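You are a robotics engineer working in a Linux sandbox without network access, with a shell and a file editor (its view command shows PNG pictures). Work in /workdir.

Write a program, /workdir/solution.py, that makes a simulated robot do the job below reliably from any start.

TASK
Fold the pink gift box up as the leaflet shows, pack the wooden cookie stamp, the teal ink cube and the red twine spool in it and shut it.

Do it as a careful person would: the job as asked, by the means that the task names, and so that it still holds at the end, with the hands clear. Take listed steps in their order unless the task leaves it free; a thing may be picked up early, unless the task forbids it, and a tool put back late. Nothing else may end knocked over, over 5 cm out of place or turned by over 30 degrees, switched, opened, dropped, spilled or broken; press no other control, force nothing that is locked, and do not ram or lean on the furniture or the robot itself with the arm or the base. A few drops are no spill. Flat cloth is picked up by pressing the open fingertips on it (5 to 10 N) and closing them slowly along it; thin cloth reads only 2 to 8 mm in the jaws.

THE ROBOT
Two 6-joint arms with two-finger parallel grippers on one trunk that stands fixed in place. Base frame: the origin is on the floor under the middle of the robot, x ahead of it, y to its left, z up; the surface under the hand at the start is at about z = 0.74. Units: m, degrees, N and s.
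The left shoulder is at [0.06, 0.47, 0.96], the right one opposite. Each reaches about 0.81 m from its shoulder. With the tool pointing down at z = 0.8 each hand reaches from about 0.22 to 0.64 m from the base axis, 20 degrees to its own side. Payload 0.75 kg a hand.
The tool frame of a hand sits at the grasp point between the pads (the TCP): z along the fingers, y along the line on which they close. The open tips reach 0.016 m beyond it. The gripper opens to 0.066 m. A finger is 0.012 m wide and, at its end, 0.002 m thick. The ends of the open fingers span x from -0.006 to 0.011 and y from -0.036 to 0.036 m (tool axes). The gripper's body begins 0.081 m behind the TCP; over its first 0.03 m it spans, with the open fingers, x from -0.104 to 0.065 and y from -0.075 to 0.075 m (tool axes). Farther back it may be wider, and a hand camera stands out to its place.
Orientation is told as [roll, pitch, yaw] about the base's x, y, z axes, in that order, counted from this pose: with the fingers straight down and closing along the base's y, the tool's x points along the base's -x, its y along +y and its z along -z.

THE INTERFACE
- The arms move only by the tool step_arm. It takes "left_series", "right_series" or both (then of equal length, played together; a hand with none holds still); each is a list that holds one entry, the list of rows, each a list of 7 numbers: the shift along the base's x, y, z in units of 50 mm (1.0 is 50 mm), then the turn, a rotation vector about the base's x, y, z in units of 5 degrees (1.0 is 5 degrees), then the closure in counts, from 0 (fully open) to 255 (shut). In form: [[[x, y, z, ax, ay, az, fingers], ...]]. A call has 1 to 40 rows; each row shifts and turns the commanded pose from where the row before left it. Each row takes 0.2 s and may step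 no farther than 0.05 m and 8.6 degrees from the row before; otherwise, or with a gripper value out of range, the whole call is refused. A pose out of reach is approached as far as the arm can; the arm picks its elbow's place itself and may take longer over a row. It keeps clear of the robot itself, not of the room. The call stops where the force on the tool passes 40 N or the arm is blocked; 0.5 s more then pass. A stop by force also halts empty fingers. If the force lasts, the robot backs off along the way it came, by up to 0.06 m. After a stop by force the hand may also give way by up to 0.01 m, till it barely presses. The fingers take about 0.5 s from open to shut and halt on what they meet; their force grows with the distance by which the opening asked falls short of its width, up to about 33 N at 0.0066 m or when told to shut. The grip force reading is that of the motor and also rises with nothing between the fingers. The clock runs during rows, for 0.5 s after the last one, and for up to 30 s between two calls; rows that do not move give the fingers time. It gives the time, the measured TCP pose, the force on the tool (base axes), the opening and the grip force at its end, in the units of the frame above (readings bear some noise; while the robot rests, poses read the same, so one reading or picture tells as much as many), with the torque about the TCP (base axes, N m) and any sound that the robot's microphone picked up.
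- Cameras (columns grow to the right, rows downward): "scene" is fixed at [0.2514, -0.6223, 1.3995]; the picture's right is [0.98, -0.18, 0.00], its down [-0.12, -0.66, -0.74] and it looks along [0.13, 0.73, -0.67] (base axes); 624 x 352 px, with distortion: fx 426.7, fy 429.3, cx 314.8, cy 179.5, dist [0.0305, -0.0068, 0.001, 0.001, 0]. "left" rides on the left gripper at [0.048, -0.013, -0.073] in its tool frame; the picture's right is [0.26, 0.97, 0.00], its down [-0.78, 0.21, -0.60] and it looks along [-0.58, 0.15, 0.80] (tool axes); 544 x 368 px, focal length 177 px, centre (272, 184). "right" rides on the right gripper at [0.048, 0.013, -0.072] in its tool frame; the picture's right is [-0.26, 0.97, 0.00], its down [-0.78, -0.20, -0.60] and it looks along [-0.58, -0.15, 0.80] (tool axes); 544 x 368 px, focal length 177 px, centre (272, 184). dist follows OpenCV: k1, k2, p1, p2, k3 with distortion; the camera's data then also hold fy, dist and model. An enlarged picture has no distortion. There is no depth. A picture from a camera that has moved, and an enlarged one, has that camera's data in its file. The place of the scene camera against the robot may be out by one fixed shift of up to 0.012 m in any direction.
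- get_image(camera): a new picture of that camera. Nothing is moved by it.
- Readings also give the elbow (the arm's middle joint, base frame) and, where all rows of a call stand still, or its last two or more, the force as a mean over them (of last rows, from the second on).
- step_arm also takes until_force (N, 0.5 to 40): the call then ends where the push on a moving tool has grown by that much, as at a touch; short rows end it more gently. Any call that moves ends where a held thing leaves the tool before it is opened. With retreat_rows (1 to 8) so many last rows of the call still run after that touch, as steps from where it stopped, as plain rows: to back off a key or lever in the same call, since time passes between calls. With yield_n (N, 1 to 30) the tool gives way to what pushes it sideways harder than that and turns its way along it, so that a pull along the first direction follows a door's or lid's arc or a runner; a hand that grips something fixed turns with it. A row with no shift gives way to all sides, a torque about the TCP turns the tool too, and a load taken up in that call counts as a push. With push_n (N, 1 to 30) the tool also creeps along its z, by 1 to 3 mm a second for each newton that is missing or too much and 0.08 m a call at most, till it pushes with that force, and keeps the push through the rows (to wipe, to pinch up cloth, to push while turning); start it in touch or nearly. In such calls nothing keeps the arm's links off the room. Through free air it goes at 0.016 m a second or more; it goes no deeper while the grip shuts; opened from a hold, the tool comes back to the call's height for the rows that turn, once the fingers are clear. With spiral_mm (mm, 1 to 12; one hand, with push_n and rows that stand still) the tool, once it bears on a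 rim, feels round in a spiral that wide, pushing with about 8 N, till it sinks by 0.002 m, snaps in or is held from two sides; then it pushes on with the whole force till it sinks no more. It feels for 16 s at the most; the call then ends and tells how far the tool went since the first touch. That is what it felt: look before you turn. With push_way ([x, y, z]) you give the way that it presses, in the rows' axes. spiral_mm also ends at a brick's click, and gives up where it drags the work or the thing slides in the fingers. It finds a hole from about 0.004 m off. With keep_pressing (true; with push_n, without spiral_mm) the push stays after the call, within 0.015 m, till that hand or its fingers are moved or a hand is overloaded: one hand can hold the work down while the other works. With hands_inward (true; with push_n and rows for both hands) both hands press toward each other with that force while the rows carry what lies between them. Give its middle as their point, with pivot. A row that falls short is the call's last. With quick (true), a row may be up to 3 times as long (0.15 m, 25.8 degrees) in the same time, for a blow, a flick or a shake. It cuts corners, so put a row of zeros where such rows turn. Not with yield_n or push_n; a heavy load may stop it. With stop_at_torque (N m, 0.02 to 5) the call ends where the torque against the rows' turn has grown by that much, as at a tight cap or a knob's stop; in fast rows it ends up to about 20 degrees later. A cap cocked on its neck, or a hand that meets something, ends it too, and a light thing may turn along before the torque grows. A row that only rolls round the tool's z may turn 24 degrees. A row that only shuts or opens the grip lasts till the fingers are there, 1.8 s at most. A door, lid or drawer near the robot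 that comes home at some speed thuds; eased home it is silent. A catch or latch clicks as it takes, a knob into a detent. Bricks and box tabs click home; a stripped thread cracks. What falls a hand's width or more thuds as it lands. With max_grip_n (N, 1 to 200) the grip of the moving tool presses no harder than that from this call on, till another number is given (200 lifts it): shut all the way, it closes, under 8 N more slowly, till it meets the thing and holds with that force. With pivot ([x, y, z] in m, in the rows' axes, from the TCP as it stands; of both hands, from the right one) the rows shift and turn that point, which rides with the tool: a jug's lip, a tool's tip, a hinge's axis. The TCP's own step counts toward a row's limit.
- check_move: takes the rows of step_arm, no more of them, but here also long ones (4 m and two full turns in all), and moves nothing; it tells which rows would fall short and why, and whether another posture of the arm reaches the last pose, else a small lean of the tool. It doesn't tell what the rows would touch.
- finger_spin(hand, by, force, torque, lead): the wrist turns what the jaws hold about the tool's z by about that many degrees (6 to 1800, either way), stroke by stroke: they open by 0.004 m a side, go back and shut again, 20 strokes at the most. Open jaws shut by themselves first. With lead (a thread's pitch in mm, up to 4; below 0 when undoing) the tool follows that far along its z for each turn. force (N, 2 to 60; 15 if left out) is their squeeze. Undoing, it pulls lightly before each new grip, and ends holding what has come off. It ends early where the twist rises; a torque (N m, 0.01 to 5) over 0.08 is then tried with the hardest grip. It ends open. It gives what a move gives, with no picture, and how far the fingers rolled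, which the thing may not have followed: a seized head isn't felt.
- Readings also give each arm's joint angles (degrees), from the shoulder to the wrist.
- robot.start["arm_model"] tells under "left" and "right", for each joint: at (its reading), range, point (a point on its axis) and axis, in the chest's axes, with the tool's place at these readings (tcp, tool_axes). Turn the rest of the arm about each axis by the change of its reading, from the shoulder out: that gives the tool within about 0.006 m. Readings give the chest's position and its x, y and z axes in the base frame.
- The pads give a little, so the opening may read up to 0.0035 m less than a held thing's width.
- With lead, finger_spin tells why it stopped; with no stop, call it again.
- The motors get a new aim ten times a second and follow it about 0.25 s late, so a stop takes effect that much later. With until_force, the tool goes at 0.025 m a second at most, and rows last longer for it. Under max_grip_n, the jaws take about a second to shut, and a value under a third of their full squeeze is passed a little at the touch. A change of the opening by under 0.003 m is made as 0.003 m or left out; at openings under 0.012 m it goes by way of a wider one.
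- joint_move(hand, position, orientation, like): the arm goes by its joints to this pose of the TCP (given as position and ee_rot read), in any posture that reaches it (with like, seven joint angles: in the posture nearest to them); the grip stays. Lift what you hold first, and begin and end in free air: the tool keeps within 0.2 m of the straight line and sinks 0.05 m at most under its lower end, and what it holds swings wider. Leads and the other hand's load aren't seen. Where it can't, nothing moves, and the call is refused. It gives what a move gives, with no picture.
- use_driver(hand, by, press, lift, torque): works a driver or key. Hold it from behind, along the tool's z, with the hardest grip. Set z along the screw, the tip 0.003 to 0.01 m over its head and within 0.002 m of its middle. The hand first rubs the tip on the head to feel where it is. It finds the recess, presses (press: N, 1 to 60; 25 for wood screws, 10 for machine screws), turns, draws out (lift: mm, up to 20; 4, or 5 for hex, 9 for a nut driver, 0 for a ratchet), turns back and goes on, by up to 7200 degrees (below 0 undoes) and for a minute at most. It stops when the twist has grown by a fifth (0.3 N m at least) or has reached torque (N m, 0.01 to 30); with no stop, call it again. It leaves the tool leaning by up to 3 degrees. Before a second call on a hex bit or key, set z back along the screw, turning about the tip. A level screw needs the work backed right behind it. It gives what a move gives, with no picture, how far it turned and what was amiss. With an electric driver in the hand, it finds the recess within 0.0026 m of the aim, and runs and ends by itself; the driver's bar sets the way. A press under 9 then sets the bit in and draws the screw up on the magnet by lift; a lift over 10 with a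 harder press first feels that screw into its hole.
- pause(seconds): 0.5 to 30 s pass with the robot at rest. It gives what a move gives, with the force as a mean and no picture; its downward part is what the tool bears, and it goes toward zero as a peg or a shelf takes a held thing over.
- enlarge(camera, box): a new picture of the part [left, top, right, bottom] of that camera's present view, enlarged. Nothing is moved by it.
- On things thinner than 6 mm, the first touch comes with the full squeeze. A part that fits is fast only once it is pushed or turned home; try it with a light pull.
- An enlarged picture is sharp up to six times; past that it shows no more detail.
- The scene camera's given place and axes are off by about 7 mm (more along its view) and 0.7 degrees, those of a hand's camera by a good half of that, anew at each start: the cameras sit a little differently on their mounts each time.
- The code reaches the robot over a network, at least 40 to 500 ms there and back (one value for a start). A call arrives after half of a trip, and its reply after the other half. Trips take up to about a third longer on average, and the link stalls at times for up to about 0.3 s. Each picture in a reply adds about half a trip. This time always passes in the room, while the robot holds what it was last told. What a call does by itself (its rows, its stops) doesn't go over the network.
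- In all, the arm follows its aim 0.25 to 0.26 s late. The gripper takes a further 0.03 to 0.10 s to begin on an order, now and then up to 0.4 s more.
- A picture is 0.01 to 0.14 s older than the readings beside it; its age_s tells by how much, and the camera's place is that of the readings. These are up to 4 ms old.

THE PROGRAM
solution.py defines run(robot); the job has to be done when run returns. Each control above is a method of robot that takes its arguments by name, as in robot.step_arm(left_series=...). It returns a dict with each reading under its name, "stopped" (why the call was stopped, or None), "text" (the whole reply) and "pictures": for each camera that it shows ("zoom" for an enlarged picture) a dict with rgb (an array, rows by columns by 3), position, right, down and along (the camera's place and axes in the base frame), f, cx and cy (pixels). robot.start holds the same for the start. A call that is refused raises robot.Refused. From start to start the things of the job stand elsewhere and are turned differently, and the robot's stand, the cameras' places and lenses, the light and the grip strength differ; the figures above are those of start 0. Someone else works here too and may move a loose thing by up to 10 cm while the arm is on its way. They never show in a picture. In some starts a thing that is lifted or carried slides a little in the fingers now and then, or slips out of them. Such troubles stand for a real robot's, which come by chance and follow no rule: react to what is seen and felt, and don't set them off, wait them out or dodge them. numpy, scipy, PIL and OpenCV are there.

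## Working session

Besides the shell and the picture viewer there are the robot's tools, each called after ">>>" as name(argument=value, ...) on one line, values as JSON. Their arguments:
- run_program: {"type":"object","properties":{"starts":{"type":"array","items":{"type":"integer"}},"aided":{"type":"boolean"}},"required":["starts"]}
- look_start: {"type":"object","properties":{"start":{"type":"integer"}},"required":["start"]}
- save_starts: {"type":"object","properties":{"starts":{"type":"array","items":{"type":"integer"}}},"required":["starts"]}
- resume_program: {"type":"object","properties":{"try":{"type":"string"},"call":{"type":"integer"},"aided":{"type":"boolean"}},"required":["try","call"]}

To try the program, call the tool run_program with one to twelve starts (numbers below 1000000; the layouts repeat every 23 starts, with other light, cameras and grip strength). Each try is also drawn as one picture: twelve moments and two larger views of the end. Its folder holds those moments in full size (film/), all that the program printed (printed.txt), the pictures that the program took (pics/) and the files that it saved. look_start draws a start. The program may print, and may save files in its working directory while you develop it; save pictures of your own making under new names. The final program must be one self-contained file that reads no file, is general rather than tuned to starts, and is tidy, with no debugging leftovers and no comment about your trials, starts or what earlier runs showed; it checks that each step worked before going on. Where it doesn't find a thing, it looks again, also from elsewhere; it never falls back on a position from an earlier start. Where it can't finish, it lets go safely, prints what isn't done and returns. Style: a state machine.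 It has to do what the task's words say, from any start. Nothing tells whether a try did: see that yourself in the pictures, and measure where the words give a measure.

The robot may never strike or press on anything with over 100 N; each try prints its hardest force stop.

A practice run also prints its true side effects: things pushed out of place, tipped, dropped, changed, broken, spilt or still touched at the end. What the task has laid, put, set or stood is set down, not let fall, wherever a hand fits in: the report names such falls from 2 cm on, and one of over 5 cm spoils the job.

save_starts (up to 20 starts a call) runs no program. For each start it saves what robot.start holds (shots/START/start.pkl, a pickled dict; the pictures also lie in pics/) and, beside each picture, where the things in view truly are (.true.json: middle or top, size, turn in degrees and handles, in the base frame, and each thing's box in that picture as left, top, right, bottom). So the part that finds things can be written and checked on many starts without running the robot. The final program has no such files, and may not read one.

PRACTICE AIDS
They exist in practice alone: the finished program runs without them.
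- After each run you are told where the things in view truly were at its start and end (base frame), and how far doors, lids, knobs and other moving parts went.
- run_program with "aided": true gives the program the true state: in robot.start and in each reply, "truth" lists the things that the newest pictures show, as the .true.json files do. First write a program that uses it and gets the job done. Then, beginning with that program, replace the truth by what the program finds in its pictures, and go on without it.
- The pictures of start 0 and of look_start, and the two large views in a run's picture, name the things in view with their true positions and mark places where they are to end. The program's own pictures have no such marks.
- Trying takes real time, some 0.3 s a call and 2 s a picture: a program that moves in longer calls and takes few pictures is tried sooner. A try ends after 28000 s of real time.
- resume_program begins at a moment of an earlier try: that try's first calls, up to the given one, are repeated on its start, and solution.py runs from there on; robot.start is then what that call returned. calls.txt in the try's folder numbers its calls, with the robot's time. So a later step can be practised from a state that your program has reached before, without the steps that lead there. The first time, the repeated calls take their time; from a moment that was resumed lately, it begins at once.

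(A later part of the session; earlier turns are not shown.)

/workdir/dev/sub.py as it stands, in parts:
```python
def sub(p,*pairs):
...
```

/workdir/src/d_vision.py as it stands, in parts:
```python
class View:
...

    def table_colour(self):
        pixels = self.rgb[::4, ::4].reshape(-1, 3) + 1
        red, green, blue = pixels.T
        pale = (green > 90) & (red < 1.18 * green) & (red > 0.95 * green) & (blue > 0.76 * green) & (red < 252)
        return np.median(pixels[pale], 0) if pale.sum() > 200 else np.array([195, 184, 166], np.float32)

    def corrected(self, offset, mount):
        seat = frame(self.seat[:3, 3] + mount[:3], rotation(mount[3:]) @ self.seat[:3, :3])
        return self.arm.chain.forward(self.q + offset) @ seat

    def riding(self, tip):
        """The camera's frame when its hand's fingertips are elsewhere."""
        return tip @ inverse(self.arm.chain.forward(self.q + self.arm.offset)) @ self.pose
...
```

View /workdir/runs/090_start73/film.png

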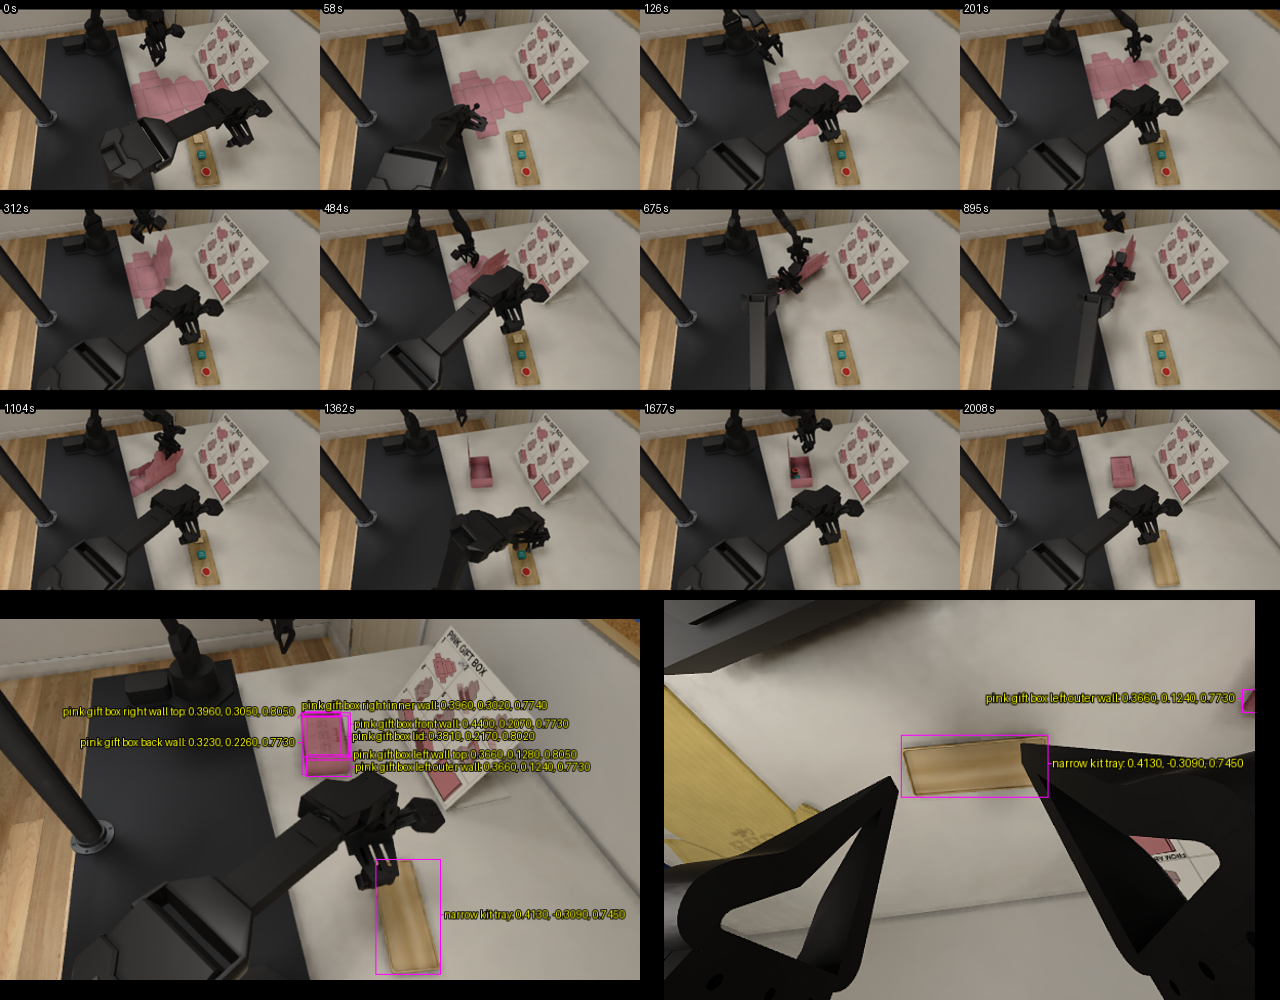

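```bash
cd /workdir; cat dev/sub.py; python3 - <<'P'
import sys; sys.path.insert(0,'dev')
from sub import sub
sub('d_vision.py',(('    def table_colour','    def corrected'),'''    def table_colour(self):
        """The colour of the least red among the large pale areas, whatever the picture's cast."""
        pixels = self.rgb[::4, ::4].reshape(-1, 3) + 1
        red, green, blue = pixels.T
        warmth = red / green
        pale = (green > 90) & (red < 252) & (0.85 < warmth) & (warmth < 1.45) & (blue * np.sqrt(warmth) > 0.8 * green)
        if pale.sum() < 200:
            return np.array([195, 184, 166], np.float32)
        least = np.sort(warmth[pale])[min(400, pale.sum() // 2)]
        return np.median(pixels[pale & (warmth < 1.16 * least)], 0)

'''))
P
sed -n 20,42p src/d_vision.py; cat src/e_motion.py
```

```text
def sub(p,*pairs):
    p='/workdir/src/'+p if '/' not in p else p; s=open(p).read()
    for a,b in pairs:
        if isinstance(a,tuple):
            i=s.index(a[0]); j=s.index(a[1],i) if a[1] else len(s); s=s[:i]+b+s[j:]
        else:
            assert s.count(a)==1,(p,a,s.count(a)); s=s.replace(a,b)
    open(p,'w').write(s)
        red, green, blue = self.colour.transpose(2, 0, 1)
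        pink = (red + 0.8 * blue - 1.8 * green - 0.045 * np.maximum(1 - red, 0)) / (red + green + blue + 0.1) / 0.115
        glare = (self.rgb[..., 0] > 249) & (self.rgb[..., 1] < 243)
        self.pink = np.clip(np.where(glare, np.maximum(pink, (blue - 1.02 * green) / 0.075), pink), -0.15, 1)
        dark = cv2.morphologyEx((self.colour.max(-1) < 0.36).astype(np.uint8), cv2.MORPH_OPEN, np.ones((5, 5)))
        self.blind = cv2.dilate(cv2.morphologyEx(dark, cv2.MORPH_CLOSE, np.ones((11, 11))), np.ones((7, 7)))
        self.evidence = np.where(self.blind, 0, self.pink - 0.45)

    def table_colour(self):
        """The colour of the least red among the large pale areas, whatever the picture's cast."""
        pixels = self.rgb[::4, ::4].reshape(-1, 3) + 1
        red, green, blue = pixels.T
        warmth = red / green
        pale = (green > 90) & (red < 252) & (0.85 < warmth) & (warmth < 1.45) & (blue * np.sqrt(warmth) > 0.8 * green)
        if pale.sum() < 200:
            return np.array([195, 184, 166], np.float32)
        least = np.sort(warmth[pale])[min(400, pale.sum() // 2)]
        return np.median(pixels[pale & (warmth < 1.16 * least)], 0)

    def corrected(self, offset, mount):
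        seat = frame(self.seat[:3, 3] + mount[:3], rotation(mount[3:]) @ self.seat[:3, :3])
        return self.arm.chain.forward(self.q + offset) @ seat

class Trouble(Exception):
    """A step did not work."""


class Moved(Trouble):
    """A thing is not where it was seen."""


class Stance(NamedTuple):
    """Where a hand's fingertips are to be, its opening, and the force that it puts on the work."""
    pose: np.ndarray
    gap: float
    push: np.ndarray = np.zeros(3)


class Course(list):
    """Stances in their order, with the stages that they make up as attributes."""

    def __init__(self, **stages):
        super().__init__(stance for stage in stages.values() for stance in stage)
        vars(self).update(stages)


def closure(gap):
    return 255 * (1 - np.clip(gap / OPEN_GAP, 0, 1))


def finger_size(depth):
    """Half the width, and the thickness, of a finger so many millimetres from its end."""
    return 6 + 24 * min(depth / 52, 1), 2 + 25 * min(depth / 52, 1)


def hand_balls():
    """Balls that fill a shut hand: centre in the tip frame, radius, and the way in which they open."""
    balls = []
    for depth, s, k in product((10, 20, 32, 46, 64, 84), (1, -1), (-1, 0, 1)):
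        width, thickness = finger_size(depth)
        balls.append((k * (width - thickness / 2), s * thickness / 2, -depth, thickness / 2, s))
    balls += [(x, y, -114, 18, 0) for x, y in product((-15, 11), (-59, -30, 0, 30, 59))]
    balls += [(x, y, z, 16, 0) for x, y, z in product((-91, -65), (-10, 10), (-112, -135))]
    balls += [(47, y, -108, 17, 0) for y in (-14, 14)] + [(0, 0, z, 36, 0) for z in (-150, -185, -216)]
    return np.array(balls) * [MM, MM, MM, MM, 0.5]


HAND_BALLS = hand_balls()
ARM_RADII = np.r_[HAND_BALLS[:, 3], [0.033] * 5]


def arm_balls(arm, q, gap):
    pose, joints, _ = arm.chain.links(q)
    forearm = joints[4] + np.linspace(0.15, 0.9, 5)[:, None] * (joints[2] - joints[4])
    return np.vstack([apply(pose, HAND_BALLS[:, :3] + gap * HAND_BALLS[:, 4:] * Y), forearm])


def room_left(centres, carton, touched=()):
    """Distance of points from the box's panels, but for those to be touched."""
    room = np.ones(centres.shape[:-1])
    for shape, name in product([carton, *carton.coming] if carton else (), PANELS):
        if name not in touched:
            beyond, height = shape.beside(name, centres)
            room = np.minimum(room, np.hypot(np.maximum(beyond, 0), height) - CARD / 2)
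    return room


class Body:
    """Both arms and the cameras."""

    def __init__(self, robot):
        self.robot = robot
        self.arms = {side: Arm(robot.start, side) for side in SIDES}
        self.left, self.right = self.arms["left"], self.arms["right"]
        self.clicks = 0
        self.blocks = []                       # frames and half sizes of the things to keep clear of
        self.wary = True                       # the box lies loose, so somebody may have moved it

    def call(self, name, **arguments):
        reply = getattr(self.robot, name)(**arguments)
        self.clicks += str(reply.get("heard")).count("click")
        if "left_position" in reply:
            for arm in self.arms.values():
                arm.read(reply)
        return reply

    def look(self, camera):
        self.call("pause", seconds=0.5)
        return View(self.call("get_image", camera=camera)["pictures"][camera], self.arms.get(camera))

    def trace(self, courses, speed):
        """Joint angles, closure and force for each row and arm, on straight lines through the stances."""
        paths = {arm: [] for arm in courses}
        last = {arm: Stance(arm.target, OPEN_GAP * (1 - arm.grip / 255), arm.push) for arm in courses}
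        for stances in zip(*courses.values()):
            count = 1
            for arm, new in zip(courses, stances):
                distance, angle = apart(last[arm].pose, new.pose)
                count = max(count, distance / (0.2 * speed), angle / 6.5, abs(new.gap - last[arm].gap) / 0.022)
            count = int(np.ceil(count - 1e-6))
            for arm, new in zip(courses, stances):
                old, q = last[arm], paths[arm][-1][0] if paths[arm] else arm.aim
                for share in np.arange(1, count + 1) / count:
                    q, miss = arm.chain.solve(blend(old.pose, new.pose, share), q)
                    if miss > 0.002:
                        raise Trouble(f"the {arm.side} hand does not reach {np.round(new.pose[:3, 3], 3)}")
                    gap, push = old.gap + share * (new.gap - old.gap), old.push + share * (new.push - old.push)
                    paths[arm].append((q, closure(gap), push))
                last[arm] = new
        return paths

    def play(self, paths, keep=False, **options):
        """Run joint paths, given by arm. A stop is passed over where a row falls barely short, or where a thing
        leaves fingers that are not to keep it; any other is trouble."""
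        first, length = 0, max(len(path) for path in paths.values())
        while first < length:
            rows = range(first, min(first + 40, length))
            series = {arm.side + "_series": [[arm.row(*path[min(k, len(path) - 1)]) for k in rows]]
                      for arm, path in paths.items()}
            reply = self.call("step_arm", **series, **options)
            stopped, first = reply["stopped"], rows.stop
            if "out of reach" in reply["text"] and not stopped:
                for arm in paths:
                    arm.restart(1.0)
                short = re.search(r"row (\d+): .*short by 0.0(0[0-4]\d*)? m and [0-5]\.\d+ deg", reply["text"])
                if not short:
                    raise Trouble("a hand fell short of its way")
                first = rows.start + int(short[1])
            if stopped:
                self.restart(paths)
                if "left the tool" not in stopped:
                    raise Trouble("a hand was stopped on its way")
                if keep:
                    raise Trouble("the fingers have lost their hold")
                first = rows.start + max(int(re.search(r"row (\d+)|$", stopped)[1] or 0) - 1, 1)

    def restart(self, moving):
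        """A stop drops the commands of both arms; one that stood still takes up its place and its push again."""
        idle = {arm: (arm.aim, arm.push) for arm in self.arms.values() if arm not in moving}
        for arm in self.arms.values():
            arm.restart(1.0 if arm in idle else 0.45)
        for arm, (aim, push) in idle.items():
            self.play({arm: [(aim, arm.grip, share * push) for share in (0.5, 1)]})

    def swing(self, arm, aim):
        """Go by the joints, which alone gets the wrist safely through its straight posture; tells whether it went."""
        state, goal = dict(vars(arm)), arm.lead(aim, arm.grip, np.zeros(3))
        angles = Rotation.from_matrix(goal[:3, :3] @ DOWN).as_euler("xyz", degrees=True)
        try:
            reply = self.call("joint_move", hand=arm.side, position=goal[:3, 3].tolist(), orientation=angles.tolist(),
                              like=np.insert(np.degrees(aim - arm.offset), 2, 0).tolist())
        except self.robot.Refused:
            vars(arm).update(state)
            return False
        if reply["stopped"]:
            self.restart([arm])
            raise Trouble("a hand was stopped on its way")
        arm.command, arm.astray = goal @ frame(TIP), False
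        return True

    def go(self, courses, speed, **options):
        self.play(self.trace(courses, speed), **options)

    def move(self, arm, poses, speed=0.1, gap=None, push=(0, 0, 0), **options):
        gap = OPEN_GAP * (1 - arm.grip / 255) if gap is None else gap
        self.go({arm: [Stance(pose, gap, np.array(push, float)) for pose in poses]}, speed, **options)

    def follow(self, arm, stances, speed, lever=1.2, **options):
        """Go through stances at work that gives way together with the hand that holds it."""
        holder = self.other(arm)
        origin, shift = holder.pose[:3, 3], np.eye(4)
        for stance in stances:
            self.go({arm: [stance._replace(pose=shift @ stance.pose)]}, speed, **options)
            shift = frame(lever * (holder.pose[:3, 3] - origin) * [1, 1, 0])

    def other(self, arm):
        return self.left if arm is self.right else self.right

    def clearances(self, arm, path, gaps, carton, touched=()):
        """For each set of joint angles, the room around the arm; the fingertips may come down to the table."""
        other = self.other(arm)
        centres = np.array([arm_balls(arm, q, gap) for q, gap in zip(path, gaps)])
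        between = cdist(centres.reshape(-1, 3), arm_balls(other, other.aim, other.gap)) - ARM_RADII
        between = between.min(1).reshape(len(path), -1) - 0.012
        over_table = np.where(ARM_RADII > 0.01, centres[..., 2] - TABLE, 1)
        as_read = np.array([arm_balls(arm, q - arm.offset, OPEN_GAP) for q in path])
        stand = np.maximum(as_read[..., 0] - STAND[0], as_read[..., 2] - STAND[1]) - GUARD
        blocks = [(np.abs(apply(inverse(place), centres)) - half).max(-1) for place, half in self.blocks]
        rooms = [room_left(centres, carton, touched), between, over_table, stand, *blocks]
        return (np.minimum.reduce(rooms) - ARM_RADII).min(1)

    def choose(self, arm, courses, carton, touched=(), still=None):
        """Of some courses, the one that leaves the arm most at ease, and its first joint angles.
        The box lies still for so many stances."""
        rated = sorted(((*arm.chain.postures([s.pose for s in course]), course) for course in courses),
                       key=lambda entry: entry[0])
        best = (np.inf, None, None)
        for cost, path, course in rated:
            if cost >= best[0]:
                break
            room = self.clearances(arm, path, [s.gap for s in course], carton, touched)[:still].min()
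            best = min(best, (cost + discomfort([room / 0.01]), path[0], course), key=lambda entry: entry[0])
        self.cost = best[0]
        return best[2], arm.chain.solve(best[2][0].pose, best[1])[0]

    def route(self, arm, goal, gap, carton):
        """Joint angles, one set a row, of a way through free air to the goal's joint angles."""
        def lifted(q, height):
            here = arm.chain.forward(q)
            return arm.chain.solve(frame(height * Z) @ here @ frame([0, 0, -height / 3]), q)[0]

        def rows(corners):
            path = [corners[0]]
            for a, b in zip(corners, corners[1:]):
                frames = [arm.chain.forward(a + s * (b - a)) for s in np.linspace(0, 1, 7)]
                distance, angle = 6 * np.max([apart(*pair) for pair in zip(frames, frames[1:])], 0)
                count = int(np.ceil(max(distance / 0.035, angle / 7, np.degrees(np.abs(b - a).max()) / 10)))
                path += [a + (b - a) * (k + 1) / count for k in range(count)]
            return path

        rest = arm.chain.postures([arm.rest_pose])[1][0]
        heights = sorted(product((0, 0.06, 0.14), repeat=2), key=sum)
        best = (-1, None)
        for via, (first, last) in product(([], [rest]), heights):
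            path = rows([arm.aim, lifted(arm.aim, first), *via, lifted(goal, last), goal]) + [goal]
            room = self.clearances(arm, path, [gap] * len(path), carton)
            above = [apply(arm.chain.forward(q), [0, 0, 0])[2] - TABLE for q in path]
            room = np.minimum(room, above)
            best = max(best, (room.min() - min(0.015, room[0], room[-1]), path), key=lambda pair: pair[0])
            if best[0] > -0.002:
                break
        return best[1][1:]

    def travel(self, arm, courses, carton, touched=(), still=None):
        """Go through free air to the beginning of the best of some courses, and give that course."""
        course, goal = self.choose(arm, courses, carton, touched, still)
        if apart(arm.chain.forward(goal), course[0].pose)[0] > 0.002:
            raise Trouble(f"the {arm.side} hand does not reach {np.round(course[0].pose[:3, 3], 3)}")
        path = self.route(arm, goal, max(course[0].gap, arm.gap), carton)
        straight = [k for k, q in enumerate(path) if abs(q[4]) < np.radians(14)]
        rows = [(q, closure(course[0].gap), np.zeros(3)) for q in path]
        if arm.astray and not straight:
            straight = [len(path) - 1]
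        if straight:
            beyond = min(straight[-1] + 1, len(path) - 1)
            self.play({arm: rows[:straight[0]]})
            rows = rows[beyond if self.swing(arm, path[beyond]) else straight[0]:]
        self.play({arm: rows})
        return course

    def begin(self, arm, courses, carton, touched, still=None):
        """Travel to the best of some courses, and see that the box is still where it was."""
        course = self.travel(arm, courses, carton, touched, still)
        if self.wary:
            views = [self.look(arm.side)]
            share, count = agreement(views, refine(views, carton, carton.shown, (6, 4)), carton.shown, 3)
            if count > 20 and share < 0.45:
                raise Moved("the box is not where it was")
        return course

    def lookouts(self, arm, carton, foci, leans, distances):
        """Tip frames in easy reach, with their joint angles, in which a hand points at one of some foci."""
        for focus, heading, lean, roll, distance in product(foci, range(0, 360, 45), leans, range(0, 360, 90), distances):
            pose = backed(frame(focus, hand_axes(heading, lean, roll)), distance)
            cost, path = arm.chain.postures([pose])
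            if cost < 0.15 and path[0, 4] > 0 and self.clearances(arm, path, [OPEN_GAP], carton)[0] > 0.03:
                yield pose, path[0]

    def look_from(self, arm, pose, carton):
        self.travel(arm, [[Stance(pose, OPEN_GAP)]], carton)
        return self.look(arm.side)

    def park(self, arm, carton):
        self.travel(arm, [[Stance(arm.rest_pose, OPEN_GAP)]], carton)

    def press(self, arm, force, rows=3):
        """Bear on whatever the fingertips touch with this force."""
        shares = np.arange(1, rows + 1) / rows
        self.play({arm: [(arm.aim, arm.grip, arm.push + s * (force - arm.push)) for s in shares]})

    def squeeze(self, arm, gap, rows=4, **options):
        """Open or shut the fingers where the hand is."""
        self.play({arm: [(arm.aim, closure(gap), arm.push)] * rows}, **options)

    def settle(self, arm, within=0.0008, tries=3):
        """In free air, close in on the last target."""
        for _ in range(tries):
            if not within < apart(arm.pose, arm.target)[0] < 0.02:
                break
            lack = arm.aim - arm.offset - arm.q
            arm.learn_sag(0.7)
            arm.sense = np.where(np.abs(lack) > np.radians(0.12), np.sign(lack), arm.sense)
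            self.play({arm: [(arm.aim, arm.grip, arm.push)] * 2})
```

```bash
cd /workdir; cat src/b_arm.py; cat dev/stub.py dev/dj.py
```

```text
def discomfort(margins):
    """Cost of margins that are ample at 1 and used up at 0."""
    return float((np.maximum(1 - np.array(margins), 0) ** 2).sum())


class Chain:
    """Kinematics of one arm, up to the middle of its fingertips."""

    JOINTS = [0, 1, 3, 4, 5, 6]

    def __init__(self, start, side):
        model = start["arm_model"][side]
        chest = np.array(start["chest position"])
        self.rest = np.radians(model["at"])[self.JOINTS]
        self.limits = np.radians(model["range"])[self.JOINTS]
        self.points = np.array(model["point"])[self.JOINTS] + chest
        self.axes = np.array([unit(model["axis"][j]) for j in self.JOINTS])
        axes = Rotation.from_matrix(np.array(model["tool_axes"]).T).as_matrix()
        self.tip = frame(np.array(model["tcp"]) + chest, axes) @ frame(TIP)
        self.upright = self.links(np.zeros(6))

    def links(self, q):
        """Tip frame, and each joint's point and axis."""
        r, t = np.eye(3), np.zeros(3)
        points, axes = np.empty((6, 3)), np.empty((6, 3))
        for j in range(6):
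            points[j], axes[j] = r @ self.points[j] + t, r @ self.axes[j]
            r = r @ rotation(self.axes[j] * (q[j] - self.rest[j]))
            t = points[j] - r @ self.points[j]
        return frame(t, r) @ self.tip, points, axes

    def forward(self, q):
        return self.links(q)[0]

    def jacobian(self, q):
        pose, points, axes = self.links(q)
        return pose, np.vstack([cross(axes, pose[:3, 3] - points).T, axes.T])

    def droop(self, q):
        """How far the arm's own weight pulls each joint past its command."""
        pose, points, axes = self.links(q)
        weights = [(1, 0.79, 0.3 * points[1] + 0.7 * points[2]), (2, 0.32, (points[2] + points[3]) / 2),
                   (3, 0.41, (points[3] + points[4]) / 2), (4, 0.12, points[4]),
                   (5, 0.6, apply(pose, [-0.015, 0, -0.115]))]
        torque = sum(cross(at - points, -9.81 * mass * Z) * (np.arange(6) <= last)[:, None]
                     for last, mass, at in weights)
        return (torque * axes).sum(1) * np.radians([0, 0.145, 0.19, 0.8, 0.8, 0])

    def solve(self, goal, q):
        """Joint angles nearest to q for a tip frame, and what is still missing (m)."""
        weights = np.array([1, 1, 1, 0.3, 0.3, 0.3])
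        for _ in range(40):
            pose, jac = self.jacobian(q)
            miss = np.r_[goal[:3, 3] - pose[:3, 3], rotvec(goal[:3, :3] @ pose[:3, :3].T)] * weights
            if np.abs(miss).max() < 5e-6:
                break
            jac = jac * weights[:, None]
            step = np.linalg.solve(jac.T @ jac + 1e-5 * np.eye(6), jac.T @ miss)
            q = np.clip(q + step * min(1, 0.4 / np.abs(step).max()), *self.limits.T)
        return q, np.linalg.norm(miss)

    def postures(self, poses):
        """Joint angles along some tip frames, and how badly the arm likes them (0 at best, 1 and more at a limit)."""
        poses = np.array(poses)
        tip, points, axes = self.upright
        upper, fore = points[2] - points[1], points[4] - points[2]
        a, b = np.linalg.norm(upper), np.linalg.norm(fore)
        reach = (poses @ np.r_[apply(inverse(tip), points[4]), 1])[:, :3] - points[1]
        d = np.linalg.norm(reach, axis=1)
        swing, slope = np.arctan2(reach[:, 1], reach[:, 0]), np.arccos(reach[:, 2] / d)
        shoulder = slope - np.arccos(np.clip((a * a + d * d - b * b) / (2 * a * d), -1, 1))
        forearm = slope + np.arccos(np.clip((b * b + d * d - a * a) / (2 * b * d), -1, 1))
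        shoulder -= np.arctan2(upper[0], upper[2])
        wrist = Rotation.from_euler("ZY", np.c_[swing, forearm]).inv() * Rotation.from_matrix(
            poses[:, :3, :3] @ tip[:3, :3].T)
        q = np.c_[swing, shoulder, forearm - shoulder, wrist.as_euler("ZYZ")]
        options = []
        for flip in (0, 1):
            option = q * [1, 1, 1, 1, 1 - 2 * flip, 1] + flip * np.pi * np.array([0, 0, 0, 1, 0, 1])
            rolls = np.unwrap(option[:, [3, 5]], axis=0)
            option[:, [3, 5]] = rolls - 2 * np.pi * np.round((rolls.max(0) + rolls.min(0)) / (4 * np.pi))
            option *= axes.sum(1).round()
            slack = np.degrees(np.minimum(option - self.limits[:, 0], self.limits[:, 1] - option)).min()
            whirl = np.degrees(np.abs(np.diff(option[:, 3]))).max(initial=0)
            ease = [(0.6 - d.max()) / 0.09, (d.min() - 0.17) / 0.08, slack / 15, 1.4 - whirl / 50,
                    0.3 + np.degrees(np.abs(option[:, 4])).min() / 30]
            options.append((discomfort(ease) + 0.01 * np.abs(option[:, 3]).mean(), option))
        return min(options, key=lambda pair: pair[0])


class Arm:
    """One arm: its calibration, its commanded pose and the play of its joints."""

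    FRICTION = np.radians([0.2, 0.58, 0.45, 0.15, 0.1, 0.22])
    STIFFNESS = np.array([100, 390, 300, 60, 70, 20])

    def __init__(self, start, side):
        self.side = side
        self.chain = Chain(start, side)
        self.offset = np.zeros(6)              # true joint angles less the readings
        self.mount = np.zeros(6)               # shift and turn of the camera on its mount
        self.read(start)
        self.command = frame(self.chain.forward(self.q - self.chain.droop(self.q))[:3, 3], DOWN)
        self.sag = np.zeros(6)                 # lead of the command that the model misses
        self.sense = np.zeros(6)               # which way each joint last went
        self.aim = self.q + self.offset
        self.strain = np.zeros(6)
        self.push = np.zeros(3)
        self.grip = 0
        self.astray = True                     # the command is not known exactly, as after a stop

    def read(self, reply):
        angles = Rotation.from_euler("xyz", reply[self.side + "_ee_rot"], degrees=True)
        self.reading = frame(reply[self.side + "_position"], angles.as_matrix() @ DOWN) @ frame(TIP)
        coarse = np.radians(reply[self.side + "_joint angles"])[Chain.JOINTS]
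        pose, jac = self.chain.jacobian(coarse)
        miss = self.reading[:3, 3] - pose[:3, 3]
        self.q = coarse + jac[:3].T @ np.linalg.solve(jac[:3] @ jac[:3].T + 1e-4 * np.eye(3), miss)
        self.gap = reply[self.side + "_finger_gap"]
        self.force = np.array(reply[self.side + "_ft_force"])

    @property
    def rest_pose(self):
        return frame([0.3, 0.4 if self.side == "left" else -0.3, 0.98], DOWN)

    @property
    def pose(self):
        """Where the fingertips truly are."""
        return self.chain.forward(self.q + self.offset)

    @property
    def target(self):
        """Where the fingertips were last sent."""
        return self.chain.forward(self.aim)

    def lead(self, aim, grip, push):
        """Aim at these true joint angles, this closure and this force on the work; gives the TCP pose to command."""
        strain = self.chain.jacobian(aim)[1][:3].T @ push / self.STIFFNESS
        moved = aim + strain - self.aim - self.strain
        self.sense = np.clip(self.sense + moved / np.radians(0.06), -1, 1)
        self.aim, self.strain, self.grip, self.push = aim, strain, grip, push
        lead = self.sag + strain + self.sense * self.FRICTION - self.chain.droop(aim)
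        return self.chain.forward(aim - self.offset + lead) @ frame(-TIP)

    def row(self, aim, grip, push):
        """The step_arm row toward such an aim; what one row cannot hold is left for the next."""
        old, new = self.command @ frame(-TIP), self.lead(aim, grip, push)
        distance, angle = apart(old, new)
        new = blend(old, new, 1 / max(1, distance / 0.049, angle / 8.4))
        self.command = new @ frame(TIP)
        shift = (new[:3, 3] - old[:3, 3]) / 0.05
        spin = np.degrees(rotvec(new[:3, :3] @ old[:3, :3].T)) / 5
        return [float(v) for v in np.r_[shift, spin]] + [int(round(grip))]

    def learn_sag(self, share):
        """After a move through free air, take up what the joints still lack."""
        self.sag = np.clip(self.sag + share * (self.aim - self.offset - self.q), -0.015, 0.015)

    def restart(self, sunk):
        """After a stop the command is the pose of that moment, from which the arm has sunk by a share of its droop."""
        self.command = self.chain.forward(self.q - sunk * self.chain.droop(self.q))
        self.aim, self.astray = self.q + self.offset, True
        self.sense, self.strain, self.push = np.zeros(6), np.zeros(6), np.zeros(3)


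import sys; sys.path.insert(0,'/workdir/dev')
from dj import *
def run(robot): play(robot,quiet=True)
"""Job with logging: compares vision with the truth (if aided), snapshots each state for resuming."""
import sys; sys.path.insert(0,'/workdir/dev')
import dv
from dv import *
from vt import diff
def short(c,names=None): return ' '.join('%s=%.0f'%(ABBR[n],c.angles[n]) for n in (names or ABBR) if names or abs(c.angles[n])>1.5)+' |%.0f %.0f %.0f'%tuple(c.place*[1e3,1e3,57.3])
_track=dv.track; TR=[]
def track(views,carton,doubts):
    r=_track(views,carton,doubts); TR.append(r[0]); return r
dv.track=track
_agree=dv.agreement; AG=[]
def agreement(views,carton,names,reach=2):
    r=_agree(views,carton,names,reach)
    if reach==3: AG.append('%.2f/%d'%r)
    return r
dv.agreement=agreement
_cal=dv.calibrate
def calibrate(arms,found,place):
    r=_cal(arms,found,place); print('  calib',len(found),'misfit %.2f'%r[1],[np.degrees(a.offset).round(1).tolist() for a in arms]); return r
dv.calibrate=calibrate
def clock(R): return next((l[2]['t'] for l in R.log[::-1] if 't' in l[2]),0)
class DevJob(Job):
    G=None; use_truth=False; until=None
    def setup(s): s.obs=[]; s.snaps={}; s.last={}; s.t0=time.time()
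    def step(s,state):
        R=s.body.robot; s.body.robot=None
        s.snaps[R.n]=pickle.dumps(({k:v for k,v in vars(s).items() if k not in('obs','snaps','use_truth','until','lenses','views','sightings')},state.__name__,R.T,[(a.side,i) for i,a in enumerate(s.lenses)]))
        s.body.robot=R; s.head='[%d %ds] %s'%(R.n,clock(R),state.__name__)
        if state.__name__ in(s.until if isinstance(s.until,tuple) else (s.until,)): print(s.head,'STOP'); return None
        if state.__name__ not in('next_item',): print(s.head)
        nxt=Job.step(s,state)
        if state.__name__=='calibrate' and 'box' in R.T and nxt==s.find_items:
            s.G=gauge_of(R,s.carton.place); print('  gauge',(apply(s.G,[.35,.2,0])-[.35,.2,0])[:2]*1e3)
        if state.__name__=='calibrate': pickle.dump({a.side:{k:v for k,v in vars(l).items() if k!='arm'} for a,l in s.lenses.items()},open('lenses.pkl','wb')); s.lens_file=os.path.abspath('lenses.pkl')
        return nxt
    def recover(s,trouble):
        if not isinstance(trouble,Trouble): import traceback; print(''.join(traceback.format_exception(trouble)[-3:]))
        Job.recover(s,trouble)
    def observe(s,changes=None,place=None,arm=None):
        R=s.body.robot; before=s.carton; n0=R.n; del TR[:]
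        try: Job.observe(s,changes,place,arm)
        finally:
            c=s.carton; t=None; seen={}
            for l in R.log[len(R.log)-(R.n-n0):]:
                if l[0]=='get_image': seen.update({SHORT(x['name']):x for x in l[2].get('truth',[])})
            if s.G is not None and seen:
                R.seen=seen; t=truth(R,s.G); t=Carton(t.place+[0,0,2*np.pi*round((c.place[2]-t.place[2])/2/np.pi)],{n:t.angles[n] if tname(n) in seen else c.angles[n] for n in PANELS if n!='base'})
            ref=t or c; names=[n for n in ABBR if abs(ref.angles[n]-s.last.get(n,0))>2.5 or n in(changes or{}) and changes[n][1:]]
            s.last.update({n:ref.angles[n] for n in names})
            print('    ',short(ref,names) if names else short(ref,['back']),'tilt%d'%seen['box']['tilt'] if seen.get('box',{}).get('tilt') else '','~',' '.join('%.2f'%x for x in TR),('err '+diff(c,t,seen,3)) if t else '',*(['chk']+AG if AG else [])); del AG[:]
            s.obs.append(dict(n0=n0,n=R.n,before=(before.place,before.angles),changes=changes,place=place,truth=t and (t.place,t.angles),seen=set(seen)))
            if t and s.use_truth: s.carton=t
        return s.carton.angles
    def spot(s,view,item,centre,span,least=.55):
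        R=s.body.robot; t=R.seen.get(SHORT(item.name)); sc=spot_item(view,item,np.array([*centre[:2],TABLE+ITEM_HEIGHT+.002]),span)[0]; del BL[:]
        ok=Job.spot(s,view,item,centre,span,least); P=s.places.get(item) if ok else None; e=''
        if t and s.G is not None: e=('err %.0f %.0f yaw %.0f'%(*(P[:2,3]-apply(s.G,t['centre'])[:2])*1e3,(np.degrees(np.arctan2(P[1,0],P[0,0]))-t['yaw']+45)%90-45) if ok else 'MISSED %s'%t['centre'])+' tilt%d'%t['tilt']
        print('    ',R.n,item.name.split()[-1],'%.2f'%sc,*BL,(P[:3,3]*1e3).round() if ok else '',e)
        return ok
BL=[]; _sb=dv.spot_block
def spot_block(*a):
    r=_sb(*a); BL.append('blk %.2f'%r[0]); return r
dv.spot_block=spot_block
class Tee:
    "everything goes to trace.txt, only anomalies to the run's output"
    def __init__(s): s.out=sys.stdout; s.f=open('trace.txt','w'); s.buf=''; s.n=0
    def write(s,t):
        s.f.write(t); s.f.flush(); s.buf+=t
        while '\n' in s.buf:
            l,s.buf=s.buf.split('\n',1)
            if re.search(r'^[a-z_ ]+: |Not done|The box is|force on the tool|blocked|end, real|Error',l):
                s.n+=1
                if s.n<8 or 'end, real' in l or 'Not done' in l: s.out.write(l[:110]+'\n')
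    def flush(s): s.out.flush()
def play(robot,resume=None,use_truth=False,until=None,state=None,prepare=None,quiet=False):
    R=Logged(robot)
    if quiet and real(robot): sys.stdout=Tee()
    if resume:
        d=rundir(resume[0]); V,name,T,_=pickle.loads(pickle.load(open(d+'/snaps.pkl','rb'))[resume[1]])
        J=DevJob.__new__(DevJob); vars(J).update(V); J.body.robot=R; R.n=resume[1]; R.T={**T,**R.T}; J.lenses={}; J.sightings=[]
        for side,v in pickle.load(open(J.lens_file,'rb')).items():
            l=View.__new__(View); vars(l).update(v); l.arm=J.body.arms[side]; J.lenses[l.arm]=l
        last=J.last; J.setup(); J.last=last; first=getattr(J,state or name)
    else: J=DevJob(R); J.setup(); first=None
    J.use_truth,J.until=use_truth,until
    if prepare: prepare(J)
    try: J.run(first)
    finally:
        print('[%d %ds] end, real %ds'%(R.n,clock(R),time.time()-J.t0))
        if real(robot): R.save(); pickle.dump(J.snaps,open('snaps.pkl','wb')); pickle.dump(J.obs,open('obs.pkl','wb'))
    return J
```

```bash
cd /workdir; cat src/f_moves.py | head -330
```

```text
def leaning(heading, lean):
    """Direction from the fingertips to the wrist."""
    return turn(Z, heading) @ turn(Y, lean) @ Z


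def hand_at(place, point, wrist, closing, finger=0.0):
    """Tip frame for a point (mm) and directions in a frame; finger is that point's offset on the closing line."""
    axes = tool_axes(-np.asarray(wrist, float), np.asarray(closing, float))
    return place @ frame(np.asarray(point, float) * MM, axes) @ frame([0, -finger, 0])


def raised(pose, height):
    return frame(height * Z) @ pose


def pinching(carton, name, along, hand, lean, gap, x, height=0.0):
    """One fingertip stands on the card at a flap's crease, the other lies outward of it."""
    height += 1.5 + 2 * np.sin(np.radians(max(-lean, 0)))
    return Stance(hand_at(carton.crease(name), (x, along, height), leaning(0, lean), hand * X, -hand * gap / 2), gap)


def backed(pose, distance):
    return pose @ frame([0, 0, -distance])


def pinch_courses(carton, name, length, along, roll):
    x = max(length * np.cos(np.radians(carton.angles[name])) - 63.3, -5)
    for hand in (1, -1):
        steps = [(2, x, 45), (2, x + 3, 25), (2, x + 1, 5), (2, x, 5), (2, x, 0), (-roll / 2, x, 0), (-roll, x, 0)]
        yield [pinching(carton, name, along, hand, lean, OPEN_GAP, x, height) for lean, x, height in steps]


def pinch_up(body, carton, name, length, along, roll):
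    """Lift a flap a little: the outer fingertip pinches its edge, and the hand rolls in about the inner one."""
    arm, crease, load = body.left, carton.crease(name), -24 * Z
    course = body.begin(arm, pinch_courses(carton, name, length, along, roll), carton, list(PANELS))
    hand = np.sign(course[0].pose[:3, 1] @ crease[:3, 0])
    body.go({arm: course[1:3]}, 0.08)
    body.go({arm: course[3:4]}, 0.1)
    body.settle(arm)
    body.go({arm: course[4:5]}, 0.02)
    body.press(arm, load)
    body.squeeze(arm, (length - 9) * MM, 6, max_grip_n=6)
    gap = arm.gap
    x = (apply(inverse(crease), arm.pose[:3, 3])[0] - gap / 2) / MM
    rolling = [pinching(carton, name, along, hand, -lean, gap, x).pose for lean in (0, 2, *np.linspace(4, roll, 6))]
    body.move(arm, rolling, 0.05, push=load)
    body.call("pause", seconds=3)
    body.move(arm, rolling[-2:-5:-1], 0.05, push=load / 3)
    body.squeeze(arm, OPEN_GAP, 3)
    body.move(arm, [raised(arm.target, 0.003), pinching(carton, name, along, hand, 0, OPEN_GAP, x + 4, 45).pose])


def front_stance(carton, tip, lean, skew, hand, gap, push=np.zeros(3)):
    """A hand over the front wall, with its outer fingertip at a point (mm) and a force in the crease's frame."""
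    crease = carton.crease("front")
    pose = hand_at(crease, np.add(tip, (0, -26, 0)), turn(Y, lean) @ turn(X, skew) @ Z, hand * slope(-lean), hand * max(gap, CARD) / 2)
    return Stance(pose, gap, crease[:3, :3] @ push)


FRONT_HANDS = list(product((0, 14, -14, 26, -26), (1, -1)))
FRONT_PANELS = ["front", "base", "left front ear", "right front ear"]


def erect_courses(carton):
    """The fingers get around the creased front wall, grip it and turn it past upright."""
    rest = np.radians(carton.angles["front"])
    for hand in FRONT_HANDS:
        def under(x, z):
            return front_stance(carton, (x, 0, z), 45, *hand, 0.03)

        def gripping(angle, gap=0.0, radius=41):
            return front_stance(carton, turn(Y, -angle) @ [radius, 0, -1.5 - gap / 2 / MM], 90 - angle, *hand, gap)

        yield Course(start=[under(85, 50)], near=[under(68, 6)],
                     grip=[under(61 * (np.cos(rest) - np.sin(rest)) + 9, 6), gripping(45)],
                     turn=[gripping(angle) for angle in np.linspace(56, 115, 6)],
                     back=[gripping(angle) for angle in np.linspace(102, 66, 4)],
                     leave=[gripping(66, 0.03, radius) for radius in (41, 90)])


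def over_courses(carton, top, radius=55):
    """One fingertip gets behind the raised front wall and pushes it in; far over, its flat ears give way."""
    rest = min(carton.angles["front"], 82)
    for hand in FRONT_HANDS:
        def pushing(angle, force=0.0, off=0.0):
            lean = np.interp(angle, (90, 160), (8, 19))
            tip = turn(Y, -angle) @ [radius, 0, -1.5]
            if angle < 90 - lean:
                tip = turn(Y, -angle) @ [62.7, 0, -1.5] - (62.7 - radius) * leaning(0, lean)
            return front_stance(carton, tip + off * X, lean, *hand, 0.03 + off * MM, force * slope(angle + 90))

        first = pushing(rest, off=12)
        yield Course(start=[first._replace(pose=raised(first.pose, 0.04))], near=[first],
                     push=[pushing(angle, (angle - rest) / 12) for angle in np.linspace(rest, min(top, 140), 7)],
                     force=[pushing(angle, (angle - 126) / 3) for angle in np.arange(top, 147, -4)[::-1]],
                     back=[*(pushing(angle) for angle in (145, 125, 105, 88) if angle < top), pushing(85, off=10)],
                     leave=[first._replace(pose=raised(pushing(85, off=12).pose, 0.04))])


def flap_courses(carton, side):
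    """The open fingertips come down on a flat side."""
    s = sign_of(side)
    for heading, lean, x, roll in product((90, 70, 50, 110), (30, 20), (0, 14), (90, 270, 60, 240, 120, 300)):
        pose = carton.base @ frame([x * MM, s * 0.182, CARD], hand_axes(s * heading, lean, roll))
        yield [Stance(raised(pose, height), OPEN_GAP) for height in (0.04, 0.006, 0)]


def hold_down(body, carton, side, force=18):
    arm = body.arms[side]
    course = body.travel(arm, flap_courses(carton, side), carton, side_panels_of(side)[:3])
    body.go({arm: course[1:2]}, 0.1)
    body.go({arm: course[2:]}, 0.02)
    body.press(arm, -force * Z)


def hand_axes(heading, lean, roll):
    """Tool axes for a hand that leans toward a heading; at no roll the fingers close in the plane of the lean."""
    return turn(Z, heading) @ turn(Y, lean) @ turn(Z, roll - 90) @ DOWN


FINGER_EDGES = np.array([(*(finger_size(depth) * turn(Z, angle)[:2, 0]), -depth)
                         for depth in range(0, 60, 2) for angle in range(0, 360, 30)]) * MM


def against(carton, name, point, axes):
    """The shut hand's tip frame over a point (mm) of a flap, with the fingers just touching its outer face."""
    flap = carton.flap(name)
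    pose = frame(apply(flap, np.array([*point, 0]) * MM), carton.base[:3, :3] @ axes)
    beyond, height = carton.beside(name, apply(pose, FINGER_EDGES))
    return frame(-flap[:3, 2] * (height[beyond < 0].max() + CARD / 2)) @ pose


def sign_of(side):
    return 1 if side == "left" else -1


def ear_courses(carton, side, end, top=152):
    """The shut fingertips get behind an ear, low down, swing it in (to the ninth stance) and let it come back."""
    name, s = f"{side} {end} ear", sign_of(side)
    point = (45, -15 * np.sign(carton.crease(name)[2, 1]))
    angles = [*np.linspace(carton.angles[name], top, 7), top - 25, top - 55]
    shares = np.clip(np.array(angles) / top, 0, 1)
    states = [carton.bent({name: angle, end: (1 - k) * carton.angles[end] + k * 92}) for angle, k in zip(angles, shares)]
    choices = {"back": ((62, 75), (110, 128, 146), (32, 40, 48), (24, 36)),
               "front": ((110, 140), (72, 90), (8, 20, 32), (30, 42))}[end]
    for h0, h1, l0, l1, roll, twist in product(*choices, (0, 180), (0, 35, -35)):
        poses = [against(state, name, point, hand_axes(s * (h0 + k * (h1 - h0)), l0 + k * (l1 - l0), roll + twist))
                 for state, k in zip(states, shares)]
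        first, last = (frame(-0.012 * states[k].flap(name)[:3, 2]) @ poses[k] for k in (0, -1))
        yield [Stance(pose, 0) for pose in (backed(first, 0.05), first, *poses, backed(last, 0.05))]


def slope(angle):
    """Direction in a crease's frame, so many degrees up from outward."""
    return turn(Y, -angle) @ X


def on_inner(outer, curl, radius, off=1.5):
    """A point (mm, in the outer wall's crease frame) over the inner wall, for two angles of the rolled side."""
    inner = outer + curl
    return 63.1 * slope(outer) + 6.6 * slope(outer + curl / 2) + radius * slope(inner) + off * slope(inner - 90)


def side_stance(carton, side, tip, lean, gap, finger, hand, twist=0):
    """A hand that leans outward over a side, its lower (-1) or upper (1) fingertip at a point."""
    crease, s = carton.crease(side + " outer"), sign_of(side)
    return Stance(hand_at(crease, tip + [0, 14 * s, 0], turn(X, -8 * s) @ leaning(0, lean),
                          hand * turn(Z, twist) @ slope(-lean), -hand * finger * gap / 2), gap)


def curl_courses(carton, side, lean=45, overlap=22):
    """The lower finger slips under a side's raised edge (third stance), then curls the side up and inward."""
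    def lifting(outer, curl):
        if outer + curl < 90 - lean:
            return on_inner(outer, curl, 61) - overlap * leaning(0, lean)
        return on_inner(outer, curl, 61 - overlap, 2.5)

    shapes = [(12, 6), (22, 13), (32, 21), (45, 31), (60, 42), (76, 53), (90, 66)]
    tips = np.array([(152, 0, 60), (144, 0, 18), *(lifting(*shape) for shape in shapes)])
    for hand in (1, -1):
        yield [side_stance(carton, side, tip, lean, OPEN_GAP, -1, hand) for tip in tips]


def roll_courses(carton, side, radius=42, depth=32):
    """The upper fingertip folds the inner wall over while the lower one keeps the outer wall hard against the ears,
    which would else get in the way. Then the first rises a little as they close, so that the tabs slide over the
    floor to their slots, and a twist about the ridge drives them in."""
    outer, curl = carton.angles[side + " outer"], min(carton.angles[side + " top"] + carton.angles[side + " inner"], 110)
    for first_lean, twist, hand in product((30, 22), (0, 7, -7), (1, -1)):
        def pushing(outer, curl, off=3):
            return side_stance(carton, side, on_inner(outer, curl, radius, off), first_lean, OPEN_GAP, 1, hand, twist)

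        def pinching(tip, lean):
            gap = max((-0.5 - tip[0]) / np.cos(np.radians(lean)), ([-3, 0, 64] - tip) @ slope(-lean))
            return side_stance(carton, side, tip, lean, gap * MM, 1, hand, twist)

        def seating(lean):
            sine, cosine = np.sin(np.radians(-lean)), np.cos(np.radians(lean))
            gap = (9.5 + depth * sine) / cosine
            tip = np.array([-8, 0, 63.1 - depth * cosine - gap * sine])
            return side_stance(carton, side, tip, lean, gap * MM, 1, hand, twist)

        first, folded = pushing(outer, curl, 22), on_inner(90, 145, radius)
        yield Course(
            start=[first._replace(pose=backed(first.pose, 0.05))], near=[first],
            push=[pushing(*shape) for shape in np.linspace((outer, curl), (90, 85), 6)],
            fold=[pinching(on_inner(90, curl, radius), lean) for curl, lean in np.linspace((100, first_lean), (145, -12), 6)],
            close=[pinching(np.array([x, 0, z]), lean) for x, z, lean in np.linspace((*folded[::2], -12), (-10, 33, -4), 5)],
            seat=[seating(lean) for lean in (-2, -7, -12, -17)])


def wing_courses(carton, place, top=144):
    """The left hand grips the lifted wing, slides the blank to a place by it, and there raises the back wall."""
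    rest = carton.angles["back"] * (carton.angles["back"] > 12)
    wing = carton.bent({"left wing": carton.angles["left wing"] - 20 if rest else 0}).flap("left wing")

    def swung(angle, straighten=0, place=place):
        keys = (0, 45, 70, 105, 135)
        lid, bend = np.interp(angle, keys, (0, 0, 0, 0, -3)), np.interp(angle, keys, (45, 30, 19, 6, 0))
        return Carton(place, {"back": angle, "lid": lid, "left wing": -straighten if straighten else bend})

    resting = Carton(place, {"back": 78, "left wing": -3})
    for skew, hand in product((-18, -9, 0), (1, -1)):
        def under(x, z):
            return Stance(hand_at(wing, (x, -12, z), leaning(1.1 * skew, 45), hand * leaning(1.1 * skew, -45),
                                  -hand * 0.025), 0.05)

        def holding(state, out=0.0, gap=0.0):
            pose = hand_at(state.flap("left wing"), (36, -12, 0), turn(Z, skew) @ X, hand * Z)
            return Stance(backed(pose, out), gap)

        stops = [holding(swung(rest, place=stop)) for stop in np.linspace(carton.place, place, 5)]
        yield Course(
            start=[under(80, 50)], near=[under(64, 3)], grip=[under(44, 2), stops[0]], slide=stops[1:],
            swing=[holding(swung(angle)) for angle in np.linspace(rest + 9, top, 15)],
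            back=[holding(swung(*shape)) for shape in ((130, 4), (115, 10), (100, 16), (85, 20))],
            rest=[holding(resting)], leave=[holding(resting, out, 0.04) for out in (0, 0.04)])


WING_PANELS = ["left wing", "lid", "tuck", "back"]


def grip_wing(body, carton, place):
    """Gives the course for raising the back wall at a place, if the fingers have got hold of the wing."""
    arm = body.left
    course = approach(body, arm, wing_courses(carton, place), carton, WING_PANELS, 4)
    body.go({arm: course.grip}, 0.04, max_grip_n=30)
    body.squeeze(arm, 0, 5)
    if arm.gap > 0.0012:
        return course
    body.go({arm: course.grip[:1] + course.near + course.start}, 0.06)


def raise_back_wall(body, course, place):
    arm = body.left
    body.go({arm: course.slide}, 0.06, keep=True)
    blank = Carton(place)
    blank.coming = [blank.bent({"back": angle}) for angle in range(70, 151, 10)]
    hold_down(body, blank, "right")
    body.go({arm: course.swing}, 0.06, keep=True)
    body.call("pause", seconds=5)
    body.go({arm: course.back}, 0.06)
    body.call("pause", seconds=2)
    body.go({arm: course.rest}, 0.06)
    body.squeeze(arm, 0.04, 3)
    body.go({arm: course.leave}, 0.1)
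    body.press(body.right, 0 * Z, 2)
    body.move(body.right, [raised(body.right.target, height) for height in (0.003, 0.06)])


def erect_front_wall(body, carton):
    arm = body.left
    course = approach(body, arm, erect_courses(carton), carton, FRONT_PANELS)
    body.go({arm: course.grip}, 0.04, max_grip_n=200)
    body.squeeze(arm, 0, 4)
    body.go({arm: course.turn}, 0.04)
    body.call("pause", seconds=3)
    body.go({arm: course.back}, 0.04)
    body.go({arm: course.leave}, 0.08)


def push_front_wall(body, carton, top):
    """Push the front wall in to an angle, and let it spring back."""
    arm = body.left
    course = approach(body, arm, over_courses(carton, top), carton, FRONT_PANELS)
    body.go({arm: course.push}, 0.04)
    for stance in course.force:
        body.go({arm: [stance]}, 0.02)
        body.call("pause", seconds=2)
        if np.linalg.norm(arm.force) > 28:
            break
    body.call("pause", seconds=5)
    body.go({arm: course.back + course.leave}, 0.06)


def drag_courses(carton, places):
    """The upright fingertips come down on the flat left side (third stance) and take the box through some places."""
    for heading in (0, 180):
        poses = [hand_at(lying(*place), (0, 138, 3), Z, turn(Z, heading) @ X) for place in (carton.place, *places)]
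        yield [Stance(pose, OPEN_GAP) for pose in (raised(poses[0], 0.04), raised(poses[0], 0.006), *poses)]


def drag(body, carton, places, force=22):
    arm = body.left
    course = body.begin(arm, drag_courses(carton, places), carton, side_panels_of("left")[:3], 3)
    body.go({arm: course[1:2]}, 0.1)
    body.settle(arm)
    body.go({arm: course[2:3]}, 0.02)
    body.press(arm, -force * Z)
    stances = []
    for old, new in zip(course[2:], course[3:]):
        way = (new.pose - old.pose)[:3, 3]
        push = -force * Z + 0.45 * force * way / max(np.linalg.norm(way), 0.005)
        stances += [Stance(blend(old.pose, new.pose, share), OPEN_GAP, push) for share in (0.05, 1)]
    body.go({arm: stances}, 0.05)
    body.press(arm, -force * Z)
    body.move(arm, [raised(arm.target, 0.003), raised(arm.target, 0.04)])


def push_ear(body, arm, carton, side, end, top=156):
    course = body.travel(arm, ear_courses(carton, side, end, top), carton, [f"{side} {end} ear"])
    body.go({arm: course[1:2]}, 0.08)
    body.settle(arm)
    body.go({arm: course[2:9]}, 0.04)
    body.call("pause", seconds=4)
    body.go({arm: course[9:]}, 0.04)
```

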